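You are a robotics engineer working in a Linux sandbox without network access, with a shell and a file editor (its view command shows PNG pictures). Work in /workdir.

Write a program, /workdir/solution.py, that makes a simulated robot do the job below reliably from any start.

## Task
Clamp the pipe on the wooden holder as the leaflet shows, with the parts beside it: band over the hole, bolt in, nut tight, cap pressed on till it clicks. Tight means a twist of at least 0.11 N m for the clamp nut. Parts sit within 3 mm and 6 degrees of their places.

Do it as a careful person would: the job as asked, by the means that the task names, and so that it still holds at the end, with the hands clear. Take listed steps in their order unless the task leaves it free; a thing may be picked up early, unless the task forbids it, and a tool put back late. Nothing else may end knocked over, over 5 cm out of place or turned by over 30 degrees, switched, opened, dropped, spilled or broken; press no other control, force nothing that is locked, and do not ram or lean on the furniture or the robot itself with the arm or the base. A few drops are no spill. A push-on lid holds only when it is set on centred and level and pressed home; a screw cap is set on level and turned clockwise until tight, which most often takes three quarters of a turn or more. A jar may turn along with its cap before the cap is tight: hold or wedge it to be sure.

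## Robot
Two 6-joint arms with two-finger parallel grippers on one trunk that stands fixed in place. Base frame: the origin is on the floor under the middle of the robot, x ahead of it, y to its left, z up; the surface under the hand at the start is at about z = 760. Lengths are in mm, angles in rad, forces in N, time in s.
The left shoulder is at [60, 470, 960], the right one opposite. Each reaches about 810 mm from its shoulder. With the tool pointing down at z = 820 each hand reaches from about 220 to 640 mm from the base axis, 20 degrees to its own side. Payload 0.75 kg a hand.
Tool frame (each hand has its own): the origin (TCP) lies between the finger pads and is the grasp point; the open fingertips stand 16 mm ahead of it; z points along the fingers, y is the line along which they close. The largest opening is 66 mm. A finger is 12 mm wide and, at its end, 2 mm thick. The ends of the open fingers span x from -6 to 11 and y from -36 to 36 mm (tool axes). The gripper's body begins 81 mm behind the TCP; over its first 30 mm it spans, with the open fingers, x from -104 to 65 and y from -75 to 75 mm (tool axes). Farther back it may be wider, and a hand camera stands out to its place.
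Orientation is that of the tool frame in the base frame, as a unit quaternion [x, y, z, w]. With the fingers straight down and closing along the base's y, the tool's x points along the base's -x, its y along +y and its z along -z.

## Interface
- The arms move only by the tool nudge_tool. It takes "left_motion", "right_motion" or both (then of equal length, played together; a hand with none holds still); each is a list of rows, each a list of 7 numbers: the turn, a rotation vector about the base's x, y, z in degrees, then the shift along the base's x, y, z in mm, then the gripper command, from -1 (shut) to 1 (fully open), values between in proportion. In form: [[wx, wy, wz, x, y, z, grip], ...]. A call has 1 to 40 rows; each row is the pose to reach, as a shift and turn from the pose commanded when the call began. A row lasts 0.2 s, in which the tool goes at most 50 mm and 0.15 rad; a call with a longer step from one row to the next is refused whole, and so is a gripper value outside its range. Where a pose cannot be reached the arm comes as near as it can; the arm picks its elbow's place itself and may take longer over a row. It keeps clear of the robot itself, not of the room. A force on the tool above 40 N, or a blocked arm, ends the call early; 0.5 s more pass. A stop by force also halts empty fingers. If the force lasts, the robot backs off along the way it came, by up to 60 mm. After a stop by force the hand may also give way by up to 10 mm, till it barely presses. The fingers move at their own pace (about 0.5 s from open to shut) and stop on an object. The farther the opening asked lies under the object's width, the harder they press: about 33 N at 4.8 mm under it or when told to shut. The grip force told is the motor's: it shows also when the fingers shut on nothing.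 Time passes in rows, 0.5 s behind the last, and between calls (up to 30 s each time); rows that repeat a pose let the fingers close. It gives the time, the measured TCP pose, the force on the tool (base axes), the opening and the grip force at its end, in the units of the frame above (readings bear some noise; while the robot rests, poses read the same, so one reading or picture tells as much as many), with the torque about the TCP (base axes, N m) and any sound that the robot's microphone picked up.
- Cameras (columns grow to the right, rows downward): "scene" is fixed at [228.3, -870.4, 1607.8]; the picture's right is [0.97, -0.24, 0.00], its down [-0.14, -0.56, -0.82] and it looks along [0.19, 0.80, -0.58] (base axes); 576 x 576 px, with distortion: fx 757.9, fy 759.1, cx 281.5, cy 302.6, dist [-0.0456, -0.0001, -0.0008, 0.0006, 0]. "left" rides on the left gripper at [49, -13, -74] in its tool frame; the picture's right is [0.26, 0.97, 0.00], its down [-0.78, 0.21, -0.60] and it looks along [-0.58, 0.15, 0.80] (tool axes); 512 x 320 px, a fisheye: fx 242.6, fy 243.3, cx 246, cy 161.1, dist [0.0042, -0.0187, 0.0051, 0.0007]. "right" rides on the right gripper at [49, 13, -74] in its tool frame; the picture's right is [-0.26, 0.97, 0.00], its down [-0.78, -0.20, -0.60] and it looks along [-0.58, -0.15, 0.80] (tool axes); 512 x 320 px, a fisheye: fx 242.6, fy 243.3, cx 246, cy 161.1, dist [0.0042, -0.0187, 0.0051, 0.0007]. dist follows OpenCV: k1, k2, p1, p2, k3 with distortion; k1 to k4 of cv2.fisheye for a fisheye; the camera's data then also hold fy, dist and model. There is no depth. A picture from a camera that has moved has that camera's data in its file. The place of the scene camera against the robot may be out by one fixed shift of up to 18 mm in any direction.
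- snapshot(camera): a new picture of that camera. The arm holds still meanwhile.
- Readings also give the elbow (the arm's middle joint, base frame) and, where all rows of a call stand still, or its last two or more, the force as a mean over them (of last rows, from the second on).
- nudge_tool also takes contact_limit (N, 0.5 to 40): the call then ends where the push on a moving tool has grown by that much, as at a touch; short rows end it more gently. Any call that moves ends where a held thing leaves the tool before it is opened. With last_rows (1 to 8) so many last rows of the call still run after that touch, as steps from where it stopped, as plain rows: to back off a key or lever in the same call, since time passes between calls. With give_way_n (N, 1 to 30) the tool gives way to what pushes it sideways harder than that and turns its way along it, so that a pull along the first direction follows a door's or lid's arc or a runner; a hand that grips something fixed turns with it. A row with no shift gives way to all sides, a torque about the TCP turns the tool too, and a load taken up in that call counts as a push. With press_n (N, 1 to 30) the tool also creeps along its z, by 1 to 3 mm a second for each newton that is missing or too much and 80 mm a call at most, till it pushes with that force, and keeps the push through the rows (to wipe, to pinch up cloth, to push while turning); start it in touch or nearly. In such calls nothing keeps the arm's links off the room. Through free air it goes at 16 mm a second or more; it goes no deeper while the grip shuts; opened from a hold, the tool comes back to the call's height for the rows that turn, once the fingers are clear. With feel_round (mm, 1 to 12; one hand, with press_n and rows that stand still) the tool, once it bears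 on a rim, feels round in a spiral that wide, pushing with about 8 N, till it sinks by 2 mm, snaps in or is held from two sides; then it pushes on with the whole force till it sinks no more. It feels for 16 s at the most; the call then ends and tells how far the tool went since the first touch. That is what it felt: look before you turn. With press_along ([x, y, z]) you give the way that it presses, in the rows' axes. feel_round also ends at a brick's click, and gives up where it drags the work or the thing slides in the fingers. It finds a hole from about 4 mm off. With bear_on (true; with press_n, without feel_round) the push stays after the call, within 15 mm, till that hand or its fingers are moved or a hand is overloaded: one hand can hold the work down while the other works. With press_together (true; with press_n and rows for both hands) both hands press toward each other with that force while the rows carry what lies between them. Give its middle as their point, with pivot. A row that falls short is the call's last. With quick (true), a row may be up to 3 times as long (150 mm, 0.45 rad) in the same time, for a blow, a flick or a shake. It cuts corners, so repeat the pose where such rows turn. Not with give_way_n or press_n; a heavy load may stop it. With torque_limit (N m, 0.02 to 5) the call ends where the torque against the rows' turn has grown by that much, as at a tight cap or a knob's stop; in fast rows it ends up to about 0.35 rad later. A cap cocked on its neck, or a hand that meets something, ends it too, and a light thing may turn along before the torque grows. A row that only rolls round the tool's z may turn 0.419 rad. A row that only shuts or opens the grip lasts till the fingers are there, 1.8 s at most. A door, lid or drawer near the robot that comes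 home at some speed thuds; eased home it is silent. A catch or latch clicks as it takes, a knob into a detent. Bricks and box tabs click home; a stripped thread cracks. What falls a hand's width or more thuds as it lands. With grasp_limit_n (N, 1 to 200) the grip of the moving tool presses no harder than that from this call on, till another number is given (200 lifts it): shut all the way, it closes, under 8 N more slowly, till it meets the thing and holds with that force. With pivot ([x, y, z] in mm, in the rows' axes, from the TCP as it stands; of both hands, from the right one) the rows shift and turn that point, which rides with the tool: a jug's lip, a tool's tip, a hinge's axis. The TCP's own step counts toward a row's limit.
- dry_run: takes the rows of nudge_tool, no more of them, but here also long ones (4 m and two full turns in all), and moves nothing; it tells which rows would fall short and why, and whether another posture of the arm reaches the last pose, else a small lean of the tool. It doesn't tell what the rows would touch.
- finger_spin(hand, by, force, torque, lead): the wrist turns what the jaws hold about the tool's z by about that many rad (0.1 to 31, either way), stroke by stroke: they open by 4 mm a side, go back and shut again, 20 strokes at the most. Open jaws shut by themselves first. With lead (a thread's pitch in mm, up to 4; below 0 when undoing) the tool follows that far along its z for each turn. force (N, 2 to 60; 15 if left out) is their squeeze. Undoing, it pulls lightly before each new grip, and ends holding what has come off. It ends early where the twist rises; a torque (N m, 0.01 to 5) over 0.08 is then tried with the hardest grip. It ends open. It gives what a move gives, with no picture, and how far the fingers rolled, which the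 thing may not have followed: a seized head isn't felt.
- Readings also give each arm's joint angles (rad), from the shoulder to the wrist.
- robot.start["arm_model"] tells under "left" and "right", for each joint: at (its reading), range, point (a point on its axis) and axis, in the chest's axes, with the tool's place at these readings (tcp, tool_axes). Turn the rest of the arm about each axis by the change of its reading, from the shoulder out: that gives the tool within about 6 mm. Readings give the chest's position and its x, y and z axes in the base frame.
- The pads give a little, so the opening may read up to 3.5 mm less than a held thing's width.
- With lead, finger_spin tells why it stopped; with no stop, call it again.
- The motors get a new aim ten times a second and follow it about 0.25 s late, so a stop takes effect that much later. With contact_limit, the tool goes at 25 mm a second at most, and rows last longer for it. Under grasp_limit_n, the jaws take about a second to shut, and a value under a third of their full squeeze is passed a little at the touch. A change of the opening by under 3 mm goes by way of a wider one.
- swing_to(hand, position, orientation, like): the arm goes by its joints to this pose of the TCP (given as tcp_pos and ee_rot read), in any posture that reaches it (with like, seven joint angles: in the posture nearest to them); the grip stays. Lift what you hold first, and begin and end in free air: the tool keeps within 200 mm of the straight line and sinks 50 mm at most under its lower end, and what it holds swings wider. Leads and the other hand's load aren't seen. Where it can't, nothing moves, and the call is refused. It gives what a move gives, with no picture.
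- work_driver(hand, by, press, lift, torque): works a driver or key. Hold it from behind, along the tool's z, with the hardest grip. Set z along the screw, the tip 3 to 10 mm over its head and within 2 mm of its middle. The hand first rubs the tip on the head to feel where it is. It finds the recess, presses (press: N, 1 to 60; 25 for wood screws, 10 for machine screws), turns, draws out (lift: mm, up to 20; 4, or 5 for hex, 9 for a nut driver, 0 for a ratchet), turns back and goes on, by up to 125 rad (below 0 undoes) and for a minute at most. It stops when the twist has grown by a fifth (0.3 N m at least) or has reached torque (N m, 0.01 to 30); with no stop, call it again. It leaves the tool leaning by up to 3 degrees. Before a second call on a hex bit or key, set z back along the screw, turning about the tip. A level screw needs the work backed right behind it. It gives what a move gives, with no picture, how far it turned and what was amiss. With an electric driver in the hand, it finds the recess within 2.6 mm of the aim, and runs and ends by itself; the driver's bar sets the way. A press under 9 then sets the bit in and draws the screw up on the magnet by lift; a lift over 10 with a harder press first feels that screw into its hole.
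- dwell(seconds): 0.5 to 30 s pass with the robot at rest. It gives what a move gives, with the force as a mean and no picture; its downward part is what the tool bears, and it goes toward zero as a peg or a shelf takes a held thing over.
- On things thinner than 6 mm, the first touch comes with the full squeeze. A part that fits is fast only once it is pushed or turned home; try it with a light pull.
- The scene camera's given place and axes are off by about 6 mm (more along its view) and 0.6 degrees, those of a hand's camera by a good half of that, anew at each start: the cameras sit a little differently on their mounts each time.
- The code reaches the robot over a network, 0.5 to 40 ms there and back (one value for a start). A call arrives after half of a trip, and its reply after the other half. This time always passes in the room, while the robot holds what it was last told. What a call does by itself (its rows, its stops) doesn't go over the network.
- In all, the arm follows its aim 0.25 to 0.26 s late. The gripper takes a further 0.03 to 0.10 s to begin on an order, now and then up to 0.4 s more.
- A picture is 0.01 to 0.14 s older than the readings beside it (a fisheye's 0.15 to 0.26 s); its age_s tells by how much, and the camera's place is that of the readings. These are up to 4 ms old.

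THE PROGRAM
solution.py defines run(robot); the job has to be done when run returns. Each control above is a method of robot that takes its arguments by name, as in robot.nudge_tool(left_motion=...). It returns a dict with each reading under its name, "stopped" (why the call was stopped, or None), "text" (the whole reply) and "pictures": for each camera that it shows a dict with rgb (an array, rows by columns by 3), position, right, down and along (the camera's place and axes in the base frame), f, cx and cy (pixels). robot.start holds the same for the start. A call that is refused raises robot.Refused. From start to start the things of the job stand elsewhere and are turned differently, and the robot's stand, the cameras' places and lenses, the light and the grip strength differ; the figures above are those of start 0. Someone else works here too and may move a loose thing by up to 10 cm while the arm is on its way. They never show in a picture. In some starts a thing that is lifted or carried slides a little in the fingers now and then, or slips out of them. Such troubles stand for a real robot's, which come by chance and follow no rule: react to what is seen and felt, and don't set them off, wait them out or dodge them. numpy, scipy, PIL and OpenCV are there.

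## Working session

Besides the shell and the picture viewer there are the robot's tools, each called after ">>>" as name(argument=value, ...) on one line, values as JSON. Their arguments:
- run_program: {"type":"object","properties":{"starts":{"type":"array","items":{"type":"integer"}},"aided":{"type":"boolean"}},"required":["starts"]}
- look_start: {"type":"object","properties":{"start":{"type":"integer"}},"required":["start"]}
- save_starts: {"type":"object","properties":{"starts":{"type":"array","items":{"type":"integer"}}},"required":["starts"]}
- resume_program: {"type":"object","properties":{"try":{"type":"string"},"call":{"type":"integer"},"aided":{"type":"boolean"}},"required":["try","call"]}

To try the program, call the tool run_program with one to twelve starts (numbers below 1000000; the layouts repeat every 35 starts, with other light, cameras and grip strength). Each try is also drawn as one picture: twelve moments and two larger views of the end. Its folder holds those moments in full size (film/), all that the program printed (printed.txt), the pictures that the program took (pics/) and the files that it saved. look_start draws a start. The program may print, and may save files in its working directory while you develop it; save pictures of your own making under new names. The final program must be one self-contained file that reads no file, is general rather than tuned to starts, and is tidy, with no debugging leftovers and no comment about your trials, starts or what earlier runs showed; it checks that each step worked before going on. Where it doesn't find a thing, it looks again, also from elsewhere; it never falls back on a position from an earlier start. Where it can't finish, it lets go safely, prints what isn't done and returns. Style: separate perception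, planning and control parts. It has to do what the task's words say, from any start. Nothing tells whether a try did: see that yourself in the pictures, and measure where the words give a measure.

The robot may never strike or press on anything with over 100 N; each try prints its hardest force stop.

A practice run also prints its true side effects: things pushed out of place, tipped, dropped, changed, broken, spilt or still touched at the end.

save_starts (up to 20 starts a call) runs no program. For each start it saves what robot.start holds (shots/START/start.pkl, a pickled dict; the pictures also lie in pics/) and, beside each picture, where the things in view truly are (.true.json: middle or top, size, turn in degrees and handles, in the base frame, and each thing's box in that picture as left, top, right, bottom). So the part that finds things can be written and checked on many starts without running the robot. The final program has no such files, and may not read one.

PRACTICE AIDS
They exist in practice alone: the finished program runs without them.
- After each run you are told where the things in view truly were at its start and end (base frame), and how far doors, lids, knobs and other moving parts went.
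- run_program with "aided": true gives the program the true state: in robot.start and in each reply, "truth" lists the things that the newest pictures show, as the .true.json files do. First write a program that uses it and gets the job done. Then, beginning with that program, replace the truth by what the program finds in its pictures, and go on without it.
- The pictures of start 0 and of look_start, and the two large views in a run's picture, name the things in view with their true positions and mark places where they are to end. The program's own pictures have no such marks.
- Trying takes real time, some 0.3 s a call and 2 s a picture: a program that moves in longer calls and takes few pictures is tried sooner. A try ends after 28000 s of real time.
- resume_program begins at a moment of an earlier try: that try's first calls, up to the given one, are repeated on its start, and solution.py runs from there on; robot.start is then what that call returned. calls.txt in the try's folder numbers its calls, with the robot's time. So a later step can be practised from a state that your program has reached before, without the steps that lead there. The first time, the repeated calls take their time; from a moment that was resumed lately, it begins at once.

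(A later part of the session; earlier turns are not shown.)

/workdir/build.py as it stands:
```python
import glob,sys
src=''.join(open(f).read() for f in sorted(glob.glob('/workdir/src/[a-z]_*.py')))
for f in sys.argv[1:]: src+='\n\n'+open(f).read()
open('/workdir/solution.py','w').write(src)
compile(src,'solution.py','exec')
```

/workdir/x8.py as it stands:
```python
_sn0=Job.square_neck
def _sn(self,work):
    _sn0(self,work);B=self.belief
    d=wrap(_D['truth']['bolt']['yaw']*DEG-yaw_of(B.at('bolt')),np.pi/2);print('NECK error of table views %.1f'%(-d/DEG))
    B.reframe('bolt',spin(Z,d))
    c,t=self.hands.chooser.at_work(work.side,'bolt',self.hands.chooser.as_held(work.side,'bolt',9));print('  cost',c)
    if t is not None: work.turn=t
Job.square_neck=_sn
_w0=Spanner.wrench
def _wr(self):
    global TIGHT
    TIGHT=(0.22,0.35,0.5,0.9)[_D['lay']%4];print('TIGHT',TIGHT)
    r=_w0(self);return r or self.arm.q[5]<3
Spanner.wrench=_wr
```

```bash
cd /workdir; ls; wc -l src/*.py hooks.py x8.py build.py
```

```text
__pycache__
build.py
dev.py
holder_true.json
hooks.py
leaflet_true.json
lib0.py
mont.py
pics
py
runs
shots
show.py
solution.py
src
start0
tmp
vis0.py
x1.py
x2.py
x3.py
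x4.py
x5.py
x6.py
x7.py
x8.py
   102 src/a_geometry.py
   390 src/b_fit.py
   148 src/c_models.py
    61 src/d_kinematics.py
   112 src/e_belief.py
   150 src/f_eyes.py
   133 src/g_search.py
   155 src/h_plan.py
   197 src/i_grasp.py
   182 src/k_control.py
   126 src/m_handling.py
   126 src/m_scout.py
    86 src/m_spanner.py
   354 src/n_job.py
    97 hooks.py
    14 x8.py
     5 build.py
  2438 total
```

```bash
cd /workdir; cat build.py hooks.py x8.py
```

```text
import glob,sys
src=''.join(open(f).read() for f in sorted(glob.glob('/workdir/src/[a-z]_*.py')))
for f in sys.argv[1:]: src+='\n\n'+open(f).read()
open('/workdir/solution.py','w').write(src)
compile(src,'solution.py','exec')
# ---------------- dev hooks ----------------
import pickle as _pk, copy as _copy, time as _time, json as _json, traceback as _tb
np.set_printoptions(precision=2,suppress=True,linewidth=200)
import builtins as _bi
_logf=open('log.txt','w')
def print(*a,**k): _bi.print(*a,**k,file=_logf); _logf.flush()
_D=dict(grip={},log=[],pics=[],truth={},fresh=set(),calls=0,wall={},H=None,t0=_time.time(),lay=None,moved={})
_NAMES=dict(band='steel band clamp',bolt='short carriage bolt',nut='clamp nut',cap='white end cap',socket='tall socket',leaflet='clamp leaflet')
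_BACK={v:k for k,v in _NAMES.items()}
def _v(v,f='%.1f'): return '('+' '.join(f%x for x in v)+')'
def _tw(t): d=twist_of(t); return _v(d[:3])+_v(d[3:]/DEG)
class _Robot:
    def __init__(s,r):
        _D['log'].append(('start',{},{a:b for a,b in r.start.items() if a not in('pictures','truth')})); s._r=r; s.start=r.start; s.Refused=r.Refused; s._note(r.start)
        if 'nut' in _D['truth']:
            HT=_json.load(open('/workdir/holder_true.json'))
            for k in HT:
                tt=[t for c in('scene','left','right') for t in _json.load(open(f'/workdir/shots/{k}/pics/000_{c}.true.json'))['things'] if t['name']=='clamp nut']
                if np.allclose(tt[0]['centre'],_D['truth']['nut']['centre'],atol=1.5): _D['lay']=int(k);_D['H']=np.r_[HT[k][:2],760];print('LAYOUT',k,HT[k][:2])
    def _note(s,rep):
        if rep.get('truth') is not None: _D['fresh']=set()
        for t in rep.get('truth',[]) or []:
            n=_BACK.get(t['name'],t['name']);o=_D['truth'].get(n);B=_D.get('B')
            if o and B and np.linalg.norm(np.subtract(o['centre'],t['centre']))>8 and n not in _D['grip'] and B.parents.get(n)=='holder': print('  MOVED',n,o['centre'],'->',t['centre'],t['yaw'],t['tilt'],'at #%d'%_D['calls'])
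            _D['truth'][n]=t;_D['fresh'].add(n)
            if B and B.parents.get(n)=='holder': _D['grip'].pop(n,None)
    def __getattr__(s,k):
        f=getattr(s._r,k)
        def g(**kw):
            _D['calls']+=1;t=_time.time()
            rep=f(**kw); t=_time.time()-t; s._note(rep); _D['log'].append((k,kw,{a:b for a,b in rep.items() if a not in('pictures','truth')},t))
            w=_D['wall'].setdefault(k,[0,0]);w[0]+=1;w[1]+=t
            head=' '.join(l for l in rep['text'].split('\n') if not l.startswith(('time_s','left_','right_','chest')) and 'joints allow a turn' not in l and 'stops so far' not in l)
            if k!='snapshot' and (rep['stopped'] or head): print('  #%d %s: %s'%(_D['calls'],k,head[:300].replace('\n',' ')))
            return rep
        return g
_MID=dict(band=(-16,0,0),bolt=(0,0,15),nut=(0,0,4.15),cap=(0,0,13.5),socket=(0,0,32),leaflet=(0,0,94))
def _state(B,n):
    h=B.at(n,'holder');c=apply(h,_MID[n]);x=_v(h[:3,3])
    x+=' r%.1f y%.0f'%(roll_of(h),yaw_of(h)/DEG) if n=='band' else ' t%.0f y%.0f'%(np.arccos(np.clip(h[2,2],-1,1))/DEG,yaw_of(h)/DEG)
    if n in _D['fresh'] and _D['H'] is not None:
        t=_D['truth'][n];x+=' E'+_v(c-(t['centre']-_D['H']))+' T t%d y%d'%(t['tilt'],t['yaw']+90*(n in('band','nut','leaflet')))
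    if B.parents[n] in SIDES and n in _D['grip']: x+=' slip'+_v(twist_of(inverse(_D['grip'][n])@B.at(n,B.parents[n]))*[1,1,1,57,57,57],'%.0f')
    return x
_pic0=Eyes.picture
def _picture(self,side,data=None):
    _D['B']=self.belief
    data=data or self.robot.snapshot(camera=side)['pictures'][side]
    p=_pic0(self,side,data); p.no=_D['calls']
    p.rec=dict(no=p.no,side=side,data=data,gap=self.arms[side].gap,gaps={s:a.gap for s,a in self.arms.items()},before=_copy.deepcopy(self.belief),after=_copy.deepcopy(self.belief),fits={},truth={k:_D['truth'][k] for k in _D['fresh']},where=[f.name for f in _tb.extract_stack()[-7:-1]])
    _D['pics'].append(p.rec); return p
Eyes.picture=_picture
_fit0=Eyes.fit
def _fit(self,picture,name,*a,**k):
    f=_fit0(self,picture,name,*a,**k); picture.rec['fits'][name]=f; return f
Eyes.fit=_fit
_see0=Eyes.see
def _see(self,picture,name,*a,**k):
    pre=self.belief.at(name,picture.camera); ok=_see0(self,picture,name,*a,**k); f=picture.rec['fits'].get(name)
    d=twist_of(inverse(pre)@self.belief.at(name,picture.camera));B=self.belief
    if name!='holder' or not ok or np.linalg.norm(d[:3])>2.5: print('  #%d %s %s %s %.2f n%d d%.1f/%.0f %s'%(picture.no,picture.side[0],name,'ok' if ok else 'NO',f.support,f.count,np.linalg.norm(d[:3]),np.linalg.norm(d[3:])/DEG,'' if name=='holder' else _state(B,name)))
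    picture.rec['after']=_copy.deepcopy(self.belief); return ok
Eyes.see=_see
def _save(): _pk.dump(_D['log'],open('calls.pkl','wb'));_pk.dump([dict(r,before=r['before'].__dict__,after=r['after'].__dict__,fits={k:v.__dict__ for k,v in r['fits'].items()}) for r in _D['pics']],open('pics.pkl','wb'))
_hang0=Belief.hang
def _hang(self,name,parent):
    _hang0(self,name,parent)
    if parent in SIDES: _D['grip'][name]=self.at(name,parent)
Belief.hang=_hang
def _wrap(cls,k,show,before=None):
    f=getattr(cls,k)
    def g(self,*a,**kw):
        if before: print('%s #%d t%.0f'%(before(self,*a,**kw),_D['calls'],_time.time()-_D['t0']))
        n=_D['calls'];r=f(self,*a,**kw);t=show and show(self,r,_D['calls']-n,*a,**kw)
        if t: print('  #%d %s %s'%(_D['calls'],k,t))
        return r
    setattr(cls,k,g)
def _err(s,goal):
    goal=np.reshape(goal,(-1,4,4))[-1]
    return _v(s.tool[:3,3]-goal[:3,3])+_v(rotvec_of(s.tool[:3,:3]@goal[:3,:3].T)/DEG)+' F'+_v(s.force,'%.0f')
def _tip(s): return _v(apply(s.belief.at(s.side,'holder'),(0,0,TIP_Z)))
_wrap(Arm,'settle',lambda s,r,n,goal,*a,**k:'%s %s n%d q2 %.2f %s'%(s.side[0],r,n,s.q[2],_err(s,goal)) if n>0 and (not r or n>4) else '')
_wrap(Arm,'line',lambda s,r,n,goal,*a,**k:'%s %s'%(s.side[0],_err(s,goal)) if k.get('touching') else '')
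_wrap(Arm,'set_gap',lambda s,r,n,gap,*a,**k:'%s %.1f f %.1f'%(s.side[0],r,s.reply[s.side+'_finger_force']) if gap==0 or abs(r-gap)>2 else '')
_wrap(Arm,'roll',lambda s,r,n,a,**k:'%.0f %s q5 %.3f lag %.0f M %.2f gap %.1f tip%s F%s'%(a/DEG,r,s.q[5],1000*s.lead[5],s.twist,s.gap,_tip(s),_v(s.force,'%.0f')))
_wrap(Arm,'push',lambda s,r,n,f,*a,**k:'%s F%s tip%s lead%s'%(_v(f,'%.0f'),_v(s.force,'%.0f'),_tip(s),_v(s.lead*1000,'%.0f')) if np.any(f) else '')
_wrap(Survey,'find',lambda s,r,n,name,*a,**k:'%s %.2f %s n%d'%(name,r[0],None if r[1] is None else (_v((s.belief.at(None,'holder')@r[1])[:3,3],'%.0f'),'T',name in _D['truth'] and _D['H'] is not None and _v(_D['truth'][name]['centre']-_D['H'],'%.0f')),len(s.pictures)))
_wrap(Chooser,'plan',lambda s,r,n,name,*a,**k:'%s %s'%(name,r and (r[0],GRASPS[name].index(r[1]),r[3] is not None and _v((s.belief.at(None,'holder')@r[3])[:3,3],'%.0f'))))
for _c,_ks in ((Job,'look_round fit_band fit_bolt fit_nut fit_cap recover slip_on square_neck shove_band hook_band carry_band start_nut press_cap'),(Scout,'search inspect'),(Hands,'pick put_down lay_aside'),(Spanner,'tighten wrench')):
    for _k in _ks.split():
        if hasattr(_c,_k): _wrap(_c,_k,None,lambda s,*a,_k=_k,**k:_k.upper()+' '+' '.join(x for x in a if isinstance(x,str)))
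_run0=run
def run(robot):
    try: _run0(_Robot(robot))
    except Exception: print(_tb.format_exc());raise
    finally:
        print('END calls',_D['calls'],'wall %.0f cpu %.0f'%(_time.time()-_D['t0'],_time.process_time()),{k:(v[0],round(v[1])) for k,v in _D['wall'].items()});_save()
_sn0=Job.square_neck
def _sn(self,work):
    _sn0(self,work);B=self.belief
    d=wrap(_D['truth']['bolt']['yaw']*DEG-yaw_of(B.at('bolt')),np.pi/2);print('NECK error of table views %.1f'%(-d/DEG))
    B.reframe('bolt',spin(Z,d))
    c,t=self.hands.chooser.at_work(work.side,'bolt',self.hands.chooser.as_held(work.side,'bolt',9));print('  cost',c)
    if t is not None: work.turn=t
Job.square_neck=_sn
_w0=Spanner.wrench
def _wr(self):
    global TIGHT
    TIGHT=(0.22,0.35,0.5,0.9)[_D['lay']%4];print('TIGHT',TIGHT)
    r=_w0(self);return r or self.arm.q[5]<3
Spanner.wrench=_wr
```

```bash
cd /workdir; cat src/a_geometry.py src/b_fit.py
```

```text
"""Clamp the pipe on the wooden holder: band over the hole, bolt in, nut tight, cap on.

The program has five parts: geometry, perception, planning, control and the job itself.
Lengths are in mm and angles in rad unless a name says degrees; poses are 4 x 4 matrices.
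"""
import itertools

import cv2
import numpy as np
from scipy.spatial import ConvexHull
from scipy.spatial.transform import Rotation

# ======================================================================================
# Geometry
# ======================================================================================

X, Y, Z = np.eye(3)
DEG = np.pi / 180


def unit(v):
    v = np.asarray(v, float)
    return v / (np.linalg.norm(v, axis=-1, keepdims=True) + 1e-12)


def turn(rotvec):
    return cv2.Rodrigues(np.asarray(rotvec, float))[0]


def rotvec_of(rot):
    return Rotation.from_matrix(rot).as_rotvec()


def pose(pos=(0, 0, 0), rot=None):
    t = np.eye(4)
    t[:3, 3] = pos
    if rot is not None:
        t[:3, :3] = rot
    return t


def spin(axis, angle):
    return pose(rot=turn(np.asarray(axis, float) * angle))


def inverse(t):
    return pose(-t[:3, :3].T @ t[:3, 3], t[:3, :3].T)


def apply(t, points):
    return np.asarray(points, float) @ t[:3, :3].T + t[:3, 3]


def twist_pose(d):
    """The pose of a small motion given as (shift, rotation vector)."""
    return pose(d[:3], turn(d[3:]))


def twist_of(t):
    return np.r_[t[:3, 3], rotvec_of(t[:3, :3])]


def skew(v):
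    return np.array([[0, -v[2], v[1]], [v[2], 0, -v[0]], [-v[1], v[0], 0]])


def adjoint(t):
    """Carries a small motion from the frame t into the frame that t is given in."""
    rot = t[:3, :3]
    return np.block([[rot, skew(t[:3, 3]) @ rot], [np.zeros((3, 3)), rot]])


def spread(shift, degrees):
    """Covariance of a pose from its standard deviations in mm and degrees."""
    return np.diag(np.r_[np.ones(3) * shift, np.ones(3) * DEG * degrees] ** 2)


def carried(t, cov):
    a = adjoint(t)
    return a @ cov @ a.T


def wrap(angle, period=2 * np.pi):
    return (angle + period / 2) % period - period / 2


def yaw_of(t):
    return np.arctan2(t[1, 0] - t[0, 1], t[0, 0] + t[1, 1])


def frame_along(axis):
    """A rotation whose z is the given axis."""
    z = unit(axis)
    x = unit(np.cross(Y if abs(z[1]) < 0.9 else -Z, z))
    return np.array([x, np.cross(z, x), z]).T


def slerp(a, b, s):
    """The pose at the share s of the straight way from a to b."""
    rot = turn(s * rotvec_of(b[:3, :3] @ a[:3, :3].T)) @ a[:3, :3]
    return pose(a[:3, 3] + s * (b[:3, 3] - a[:3, 3]), rot)


# ======================================================================================
# Perception: solids, pictures, and the fit of a solid's edges to a picture
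# ======================================================================================

PLAIN, PALE, DARK = 0, 1, 2   # an edge's inner side: anything, greyer than wood, darker


def along_line(a, b, step):
    n = max(1, int(round(np.linalg.norm(b - a) / step)))
    return a + np.outer((np.arange(n) + 0.5) / n, b - a), np.tile(unit(b - a), (n, 1))


class Hull:
    """A convex solid round some points, which only hides other things."""

    weight = 0

    def __init__(self, points):
        planes = np.unique(ConvexHull(points).equations.round(4), axis=0)
        self.normals, self.offsets = planes[:, :3], -planes[:, 3]

    def hides(self, points, eye, margin):
        start = points @ self.normals.T - self.offsets - margin
        rate = (eye - points) @ self.normals.T
        at = -start / np.where(np.abs(rate) < 1e-9, 1e-9, rate)
        enter = np.where(rate < 0, at, 0).max(1)
        leave = np.where(rate >= 0, at, 1).min(1)
        return np.maximum(enter, 0) < np.minimum(leave, 1)


class Prism(Hull):
    """A convex outline in x, y drawn out from z0 to z1, and set at a pose."""

    def __init__(self, outline, z0, z1, at=None, kind=PLAIN, step=4.0, weight=1.0, skip=()):
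        self.at = np.eye(4) if at is None else at
        self.kind, self.weight = kind, weight
        outline = np.asarray(outline, float)
        n = len(outline)
        low, high = (apply(self.at, np.c_[outline, np.full(n, z)]) for z in (z0, z1))
        up = self.at[:3, 2]
        sides = unit(np.cross(np.roll(low, -1, 0) - low, up))
        self.normals = np.vstack([sides, -up, up])
        self.offsets = np.einsum('ij,ij->i', self.normals, np.vstack([low, low[0], high[0]]))
        self.lines = []
        for i in range(n):
            j = (i + 1) % n
            for a, b, faces in ((low[i], low[j], (i, n)), (high[i], high[j], (i, n + 1)),
                                (low[j], high[j], (i, j))):
                if not set(faces) & set(skip):
                    self.lines.append((along_line(a, b, step), faces))

    def edges(self, eye):
        facing = self.normals @ eye > self.offsets
        for (points, tangents), (f, g) in self.lines:
            if facing[f] or facing[g]:
                outward = np.tile(unit(self.normals[f] + self.normals[g]), (len(points), 1))
                outline = facing[f] != facing[g]
                yield points, tangents, outward, self.kind if outline else PLAIN, \
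                    self.weight * (1.0 if outline else 0.6)


def box(x, y, z, **style):
    return Prism([(x[0], y[0]), (x[1], y[0]), (x[1], y[1]), (x[0], y[1])], *z, **style)


class Cylinder:
    """A round solid along the z of a pose; rims tells which of its two ends show as edges."""

    def __init__(self, radius, z0, z1, at=None, kind=PLAIN, step=4.0, weight=1.0,
                 rims=(True, True), sides=True):
        self.at = np.eye(4) if at is None else at
        self.radius, self.ends, self.rims, self.sides = radius, (z0, z1), rims, sides
        self.kind, self.step, self.weight = kind, step, weight

    def edges(self, eye):
        rot, r = self.at[:3, :3], self.radius
        e = apply(inverse(self.at), eye)
        towards, far = np.arctan2(e[1], e[0]), np.hypot(e[0], e[1])
        half = np.arccos(min(1.0, r / far))
        if self.sides and far > r:
            for a in (towards - half, towards + half):
                out = np.array([np.cos(a), np.sin(a), 0])
                points, tangents = along_line(r * out + self.ends[0] * Z,
                                              r * out + self.ends[1] * Z, self.step)
                yield apply(self.at, points), tangents @ rot.T, \
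                    np.tile(rot @ out, (len(points), 1)), self.kind, self.weight
        a = np.linspace(0, 2 * np.pi, max(12, int(2 * np.pi * r / self.step)), endpoint=False)
        out = np.c_[np.cos(a), np.sin(a), 0 * a]
        near = np.abs(wrap(a - towards)) < half
        for z, sign, shown in zip(self.ends, (-1, 1), self.rims):
            facing = sign * (e[2] - z) > 0
            groups = ((~near, True), (near, False)) if facing else ((near, True),)
            for chosen, outline in groups if shown else ():
                o = out[chosen]
                yield apply(self.at, r * o + z * Z), np.cross(Z, o) @ rot.T, \
                    unit(o + sign * Z) @ rot.T, self.kind if outline else PLAIN, \
                    self.weight * (1.0 if outline else 0.6)

    def hides(self, points, eye, margin):
        back = inverse(self.at)
        p = apply(back, points)
        d = apply(back, eye) - p
        a = (d[:, :2] ** 2).sum(1) + 1e-9
        b = (p[:, :2] * d[:, :2]).sum(1)
        root = b * b - a * ((p[:, :2] ** 2).sum(1) - (self.radius + margin) ** 2)
        s = np.sqrt(np.maximum(root, 0))
        dz = np.where(np.abs(d[:, 2]) < 1e-9, 1e-9, d[:, 2])
        t0, t1 = (self.ends[0] - margin - p[:, 2]) / dz, (self.ends[1] + margin - p[:, 2]) / dz
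        enter = np.maximum.reduce([(-b - s) / a, np.minimum(t0, t1), 0 * a])
        leave = np.minimum.reduce([(-b + s) / a, np.maximum(t0, t1), 1 + 0 * a])
        return (root > 0) & (enter < leave)


class Stroke:
    """Edges that hide nothing: lines through corners, with the inner side on their left."""

    def __init__(self, corners, normal, kind=PLAIN, step=2.0, weight=1.0):
        corners, self.normal = np.asarray(corners, float), np.asarray(normal, float)
        parts = [along_line(a, b, step) for a, b in zip(corners, corners[1:])]
        self.points, self.tangents = (np.vstack(p) for p in zip(*parts))
        self.kind, self.weight = kind, weight

    def edges(self, eye):
        yield self.points, self.tangents, np.cross(self.tangents, self.normal), \
            self.kind, self.weight

    def hides(self, points, eye, margin):
        return np.zeros(len(points), bool)


class Edges:
    """The edge points of some solids that an eye sees; others are (pose, solids) in the way."""

    def __init__(self, solids, eye, others=()):
        found = [e for s in solids if s.weight for e in s.edges(eye) if len(e[0])]
        self.points, self.tangents, self.outward = (
            np.vstack([e[i] for e in found]) for i in range(3))
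        self.kinds, self.weights = (
            np.concatenate([np.full(len(e[0]), e[i]) for e in found]) for i in (3, 4))
        hidden = np.zeros(len(self.points), bool)
        for solid in solids:
            hidden |= solid.hides(self.points, eye, -0.25)
        for at, things in others:
            back = inverse(at)
            points, other_eye = apply(back, self.points), apply(back, eye)
            for solid in things:
                hidden |= solid.hides(points, other_eye, -0.8)
        self.keep(~hidden)

    def keep(self, chosen):
        for name in ('points', 'tangents', 'outward', 'kinds', 'weights'):
            setattr(self, name, getattr(self, name)[chosen])


class Picture:
    """A camera's picture with its lens, its colour features and the pixels that can be used."""

    DIRECTIONS = 16

    def __init__(self, data):
        self.rgb = np.asarray(data['rgb'])
        self.focal = np.array([data['f'], data.get('fy', data['f'])])
        self.centre = np.array([data['cx'], data['cy']])
        self.dist = np.asarray(data.get('dist', np.zeros(5)), float)
        self.fisheye = data.get('model') == 'fisheye'
        axes = np.array([data['right'], data['down'], data['along']], float).T
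        self.told = pose(data['position'], Rotation.from_matrix(axes).as_matrix())
        smooth = cv2.GaussianBlur(self.rgb.astype(np.float32), (0, 0), 0.6)
        r, g, b = cv2.split(smooth)
        self.light = np.sqrt((r + g + b) / 765 + 0.01)
        self.grey = (b - (r + g) / 2) / (b + (r + g) / 2 + 30)
        self.features = cv2.merge([self.light, 1.3 * self.grey, (r - g) / (r + g + 30)])
        rows, cols = np.indices(r.shape)
        self.usable = np.ones(r.shape, np.uint8)
        if self.fisheye:
            self.usable[np.hypot(cols - self.centre[0], rows - self.centre[1]) > 256] = 0
        self.usable[[0, 1, -2, -1]] = 0
        self.usable[:, [0, 1, -2, -1]] = 0
        self._maps = {}

    def project(self, p):
        k = self.dist
        if self.fisheye:
            r = np.hypot(p[..., 0], p[..., 1]) + 1e-9
            t = np.arctan2(r, p[..., 2])
            s = t * t
            scale = t * (1 + s * (k[0] + s * (k[1] + s * (k[2] + s * k[3])))) / r
        else:
            depth = np.maximum(p[..., 2], 1e-3)
            s = np.minimum((p[..., 0] ** 2 + p[..., 1] ** 2) / depth ** 2, 1.0)
            scale = (1 + s * (k[0] + s * k[1])) / depth
        return self.centre + self.focal * p[..., :2] * scale[..., None]

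    def rays(self, pixels):
        m = (np.asarray(pixels, float) - self.centre) / self.focal
        d = np.linalg.norm(m, axis=-1, keepdims=True) + 1e-12
        t, k = d, self.dist
        for _ in range(6):
            s = t * t
            t = d / (1 + s * (k[0] + s * (k[1] + self.fisheye * s * (k[2] + s * k[3]))))
        angle = t if self.fisheye else np.arctan(t)
        return np.concatenate([np.sin(angle) * m / d, np.cos(angle)], -1)

    def index(self, pixels):
        h, w = self.usable.shape
        return np.clip(pixels[..., 1] + 0.5, 0, h - 1).astype(np.int32), \
            np.clip(pixels[..., 0] + 0.5, 0, w - 1).astype(np.int32)

    def shows(self, pixels):
        return self.usable[self.index(pixels)] > 0

    def sample(self, image, pixels):
        grid = np.atleast_3d(pixels.astype(np.float32).T).T if pixels.ndim < 3 else \
            pixels.astype(np.float32)
        found = cv2.remap(image, grid.reshape(-1, pixels.shape[-2], 2), None, cv2.INTER_LINEAR,
                          borderMode=cv2.BORDER_REPLICATE)
        return found.reshape(pixels.shape[:-1] + image.shape[2:])

    def edge_maps(self, kind, reach):
        """How much each pixel looks like an edge of this kind, for each outward direction."""
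        if (kind, reach) in self._maps:
            return self._maps[kind, reach]
        maps = np.empty((self.DIRECTIONS,) + self.usable.shape, np.uint8)
        if reach:
            square = np.ones((2 * reach + 1,) * 2, np.uint8)
            for i, m in enumerate(self.edge_maps(kind, 0)):
                maps[i] = cv2.blur(cv2.dilate(m, square), (reach // 2 * 2 + 3,) * 2)
        else:
            gx, gy = ([cv2.Sobel(f, -1, *d, scale=0.25) for f in cv2.split(self.features)]
                      for d in ((1, 0), (0, 1)))
            xx, xy, yy = (sum(p * q for p, q in zip(u, v)) for u, v in ((gx, gx), (gx, gy), (gy, gy)))
            half = self.DIRECTIONS // 2
            ways = [(float(np.cos(a)), float(np.sin(a))) for a in np.arange(half) * np.pi / half]
            sizes = [cv2.sqrt(np.abs(c * c * xx + 2 * c * s * xy + s * s * yy)) for c, s in ways]
            for i, (c, s) in enumerate(ways):
                light, grey = c * gx[0] + s * gy[0], c * gx[1] + s * gy[1]
                across = 0.9 * sizes[(i + half // 2) % half]
                for j, sign in ((i, 1), (i + half, -1)):
                    g = np.maximum(contrast(sizes[i], sign * light, sign * grey, kind) - across, 0)
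                    maps[j] = cv2.divide(g, g + 0.06, scale=255, dtype=cv2.CV_8U) * self.usable
        self._maps[kind, reach] = maps
        return maps


def contrast(size, lighter, greyer, kind):
    """How well a change of the features from inside to outside suits an edge's kind."""
    if kind == PALE:
        return np.maximum(0.6 * size - 0.9 * greyer, 0)
    if kind == DARK:
        return size * (lighter > 0)
    return size


class Fit:
    """Where a thing stands in a camera's frame, and how well the picture bears that out."""

    def __init__(self, at, info, pull, support, count):
        self.at, self.info, self.pull = at, info, pull
        self.support, self.count = support, count
        self.merit = (support - 0.2) * count ** 0.5


def linearise(picture, edges, at):
    """Pixels, outward pixel normals, and how the pixels move with the thing's own motion."""
    rot = at[:3, :3]
    p = apply(at, edges.points)
    pixels = picture.project(p)
    by_shift = np.stack([(picture.project(p + 0.05 * axis) - pixels) / 0.05 for axis in rot.T], -1)
    by_turn = np.cross(edges.points[:, None], by_shift)
    tangent = np.einsum('nij,nj->ni', by_shift, edges.tangents)
    normals = unit(tangent[:, ::-1] * (1, -1))
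    outward = np.einsum('nij,nj,ni->n', by_shift, edges.outward, normals)
    return pixels, normals * np.where(outward < 0, -1, 1)[:, None], \
        np.concatenate([by_shift, by_turn], -1)


def edge_scores(picture, edges, pixels, normals, reach):
    """The mean edge response for each of many placings of the same edge points."""
    bins = np.round(np.arctan2(normals[..., 1], normals[..., 0]) / (2 * np.pi)
                    * picture.DIRECTIONS).astype(int) % picture.DIRECTIONS
    rows, cols = picture.index(pixels)
    flat = rows * picture.usable.shape[1] + cols
    response = np.zeros(flat.shape, np.float32)
    for kind in np.unique(edges.kinds):
        i = edges.kinds == kind
        response[:, i] = picture.edge_maps(kind, reach).take(
            flat[:, i] + bins[i] * picture.usable.size)
    response[picture.usable.take(flat) == 0] = 50 + 6 * reach
    return response @ edges.weights / edges.weights.sum() / 255


def search(picture, solids, at, cov, others=(), tries=2500, keep=3):
    """The few (score, pose) within the given uncertainty that best suit the picture's edges."""
    edges = Edges(solids, inverse(at)[:3, 3], others)
    if len(edges.points) < 4:
        return [(0.0, at)]
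    rng = np.random.default_rng(0)
    edges.keep(rng.permutation(len(edges.points))[:160])
    pixels, normals, motion = linearise(picture, edges, at)
    root = np.linalg.cholesky(cov + 1e-12 * np.eye(6))
    motion = (motion @ root).reshape(-1, 6)
    size = np.sqrt((motion ** 2).sum() / len(pixels))
    guesses = 1.2 * rng.standard_normal((tries, 6))
    guesses[0] = 0
    _, gains, axes = np.linalg.svd(motion / np.sqrt(len(pixels)), full_matrices=False)
    for reach in [r for r in (6, 3) if r < size / 2] + [1, 1]:
        moved = np.float32(pixels + (guesses @ motion.T).reshape(len(guesses), -1, 2))
        scores = edge_scores(picture, edges, moved, normals, reach) - 0.004 * (guesses ** 2).sum(1)
        order = np.argsort(-scores)[:40]
        best = guesses[order]
        width = np.minimum(0.5, 0.6 * reach / gains)
        guesses = np.vstack([best, np.repeat(best, 30, 0)
                             + (rng.standard_normal((1200, 6)) * width) @ axes])
    chosen = []
    for score, guess in zip(scores[order], best):
        if all(np.linalg.norm(gains * (axes @ (guess - c))) > 2.5 for _, c in chosen):
            chosen.append((score, guess))
    return [(score, at @ twist_pose(root @ c)) for score, c in chosen[:keep]]


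def edge_candidates(picture, edges, pixels, normals, reach):
    """Offsets along each normal at which the picture has an edge, and their strengths."""
    steps = np.arange(-reach - 1, reach + 1.01, 0.5)
    line = pixels[:, None] + steps[:, None] * normals[:, None]
    side = (normals[:, ::-1] * (1, -1))[:, None]
    profile = sum(picture.sample(picture.features, line + s * side) for s in (-1, 0, 1)) / 3
    change = profile[:, 3:] - profile[:, :-3]
    strength = np.zeros(change.shape[:2])
    for kind in np.unique(edges.kinds):
        c = change[edges.kinds == kind]
        strength[edges.kinds == kind] = contrast(np.linalg.norm(c, axis=-1), c[..., 0], c[..., 1], kind)
    before, here, after = strength[:, :-2], strength[:, 1:-1], strength[:, 2:]
    peak = (here >= before) & (here > after) & (here > 0.012)
    offsets = steps[2:-3] + 0.25 + 0.25 * (after - before) / np.maximum(
        2 * here - before - after, 1e-6) * peak
    return offsets, peak * here / (here + 0.05)


def refine(picture, solids, at, prior, cov, others=()):
    """Robust least squares of the edge offsets, starting from at and held by the prior."""
    weight_of_prior = np.linalg.inv(cov + 1e-12 * np.eye(6))
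    fit = Fit(prior, np.zeros((6, 6)), np.zeros(6), 0.0, 0)
    for widths in ((2.5, 2.0, 1.5), (1.2, 1.0, 0.8), (0.7, 0.7, 0.7)):
        edges = Edges(solids, inverse(at)[:3, 3], others)
        edges.keep(picture.shows(picture.project(apply(at, edges.points))))
        if len(edges.points) < 6:
            return fit
        pixels, normals, motion = linearise(picture, edges, at)
        rate = np.einsum('ni,nij->nj', normals, motion)
        offsets, strength = edge_candidates(picture, edges, pixels, normals, 5)
        away = twist_of(inverse(prior) @ at)
        step, each = np.zeros(6), np.arange(len(pixels))
        for width in widths:
            miss = offsets - (rate @ step)[:, None]
            belief = strength / (1 + (miss / (1.6 * width)) ** 2) ** 2
            best = belief.argmax(1)
            weights = belief[each, best] * edges.weights / 0.8
            info = rate.T @ (rate * weights[:, None])
            pull = rate.T @ (weights * offsets[each, best])
            step = np.linalg.solve(info + weight_of_prior, pull - weight_of_prior @ away)
        at = at @ twist_pose(step)
        support = belief[each, best] @ edges.weights / edges.weights.sum()
        fit = Fit(at, info, pull - info @ step, support, len(pixels))
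    return fit


def locate(picture, solids, prior, cov, others=(), **how):
    """The best fit of the solids near a prior pose; cov is in the thing's own frame."""
    weight_of_prior = np.linalg.inv(cov + 1e-12 * np.eye(6))

    def merit(fit):
        away = twist_of(inverse(prior) @ fit.at)
        return fit.merit - 0.03 * away @ weight_of_prior @ away

    return max((refine(picture, solids, at, prior, cov, others)
                for _, at in search(picture, solids, prior, cov, others, **how)), key=merit)



def best_fits(picture, solids, guesses, cov, others=(), keep=2):
    """Fits from the most promising of many guessed poses, best first; others as the camera has them."""
    def around(at):
        return [(inverse(at) @ place, things) for place, things in others]

    found = sorted((search(picture, solids, at, cov, around(at), 1500, 1)[0] for at in guesses),
                   key=lambda f: -f[0])
    fits = [locate(picture, solids, at, cov / 16 + spread(0.5, 0.5), around(at), tries=500, keep=1)
            for _, at in found[:keep]]
    return sorted(fits, key=lambda fit: -fit.merit)
```

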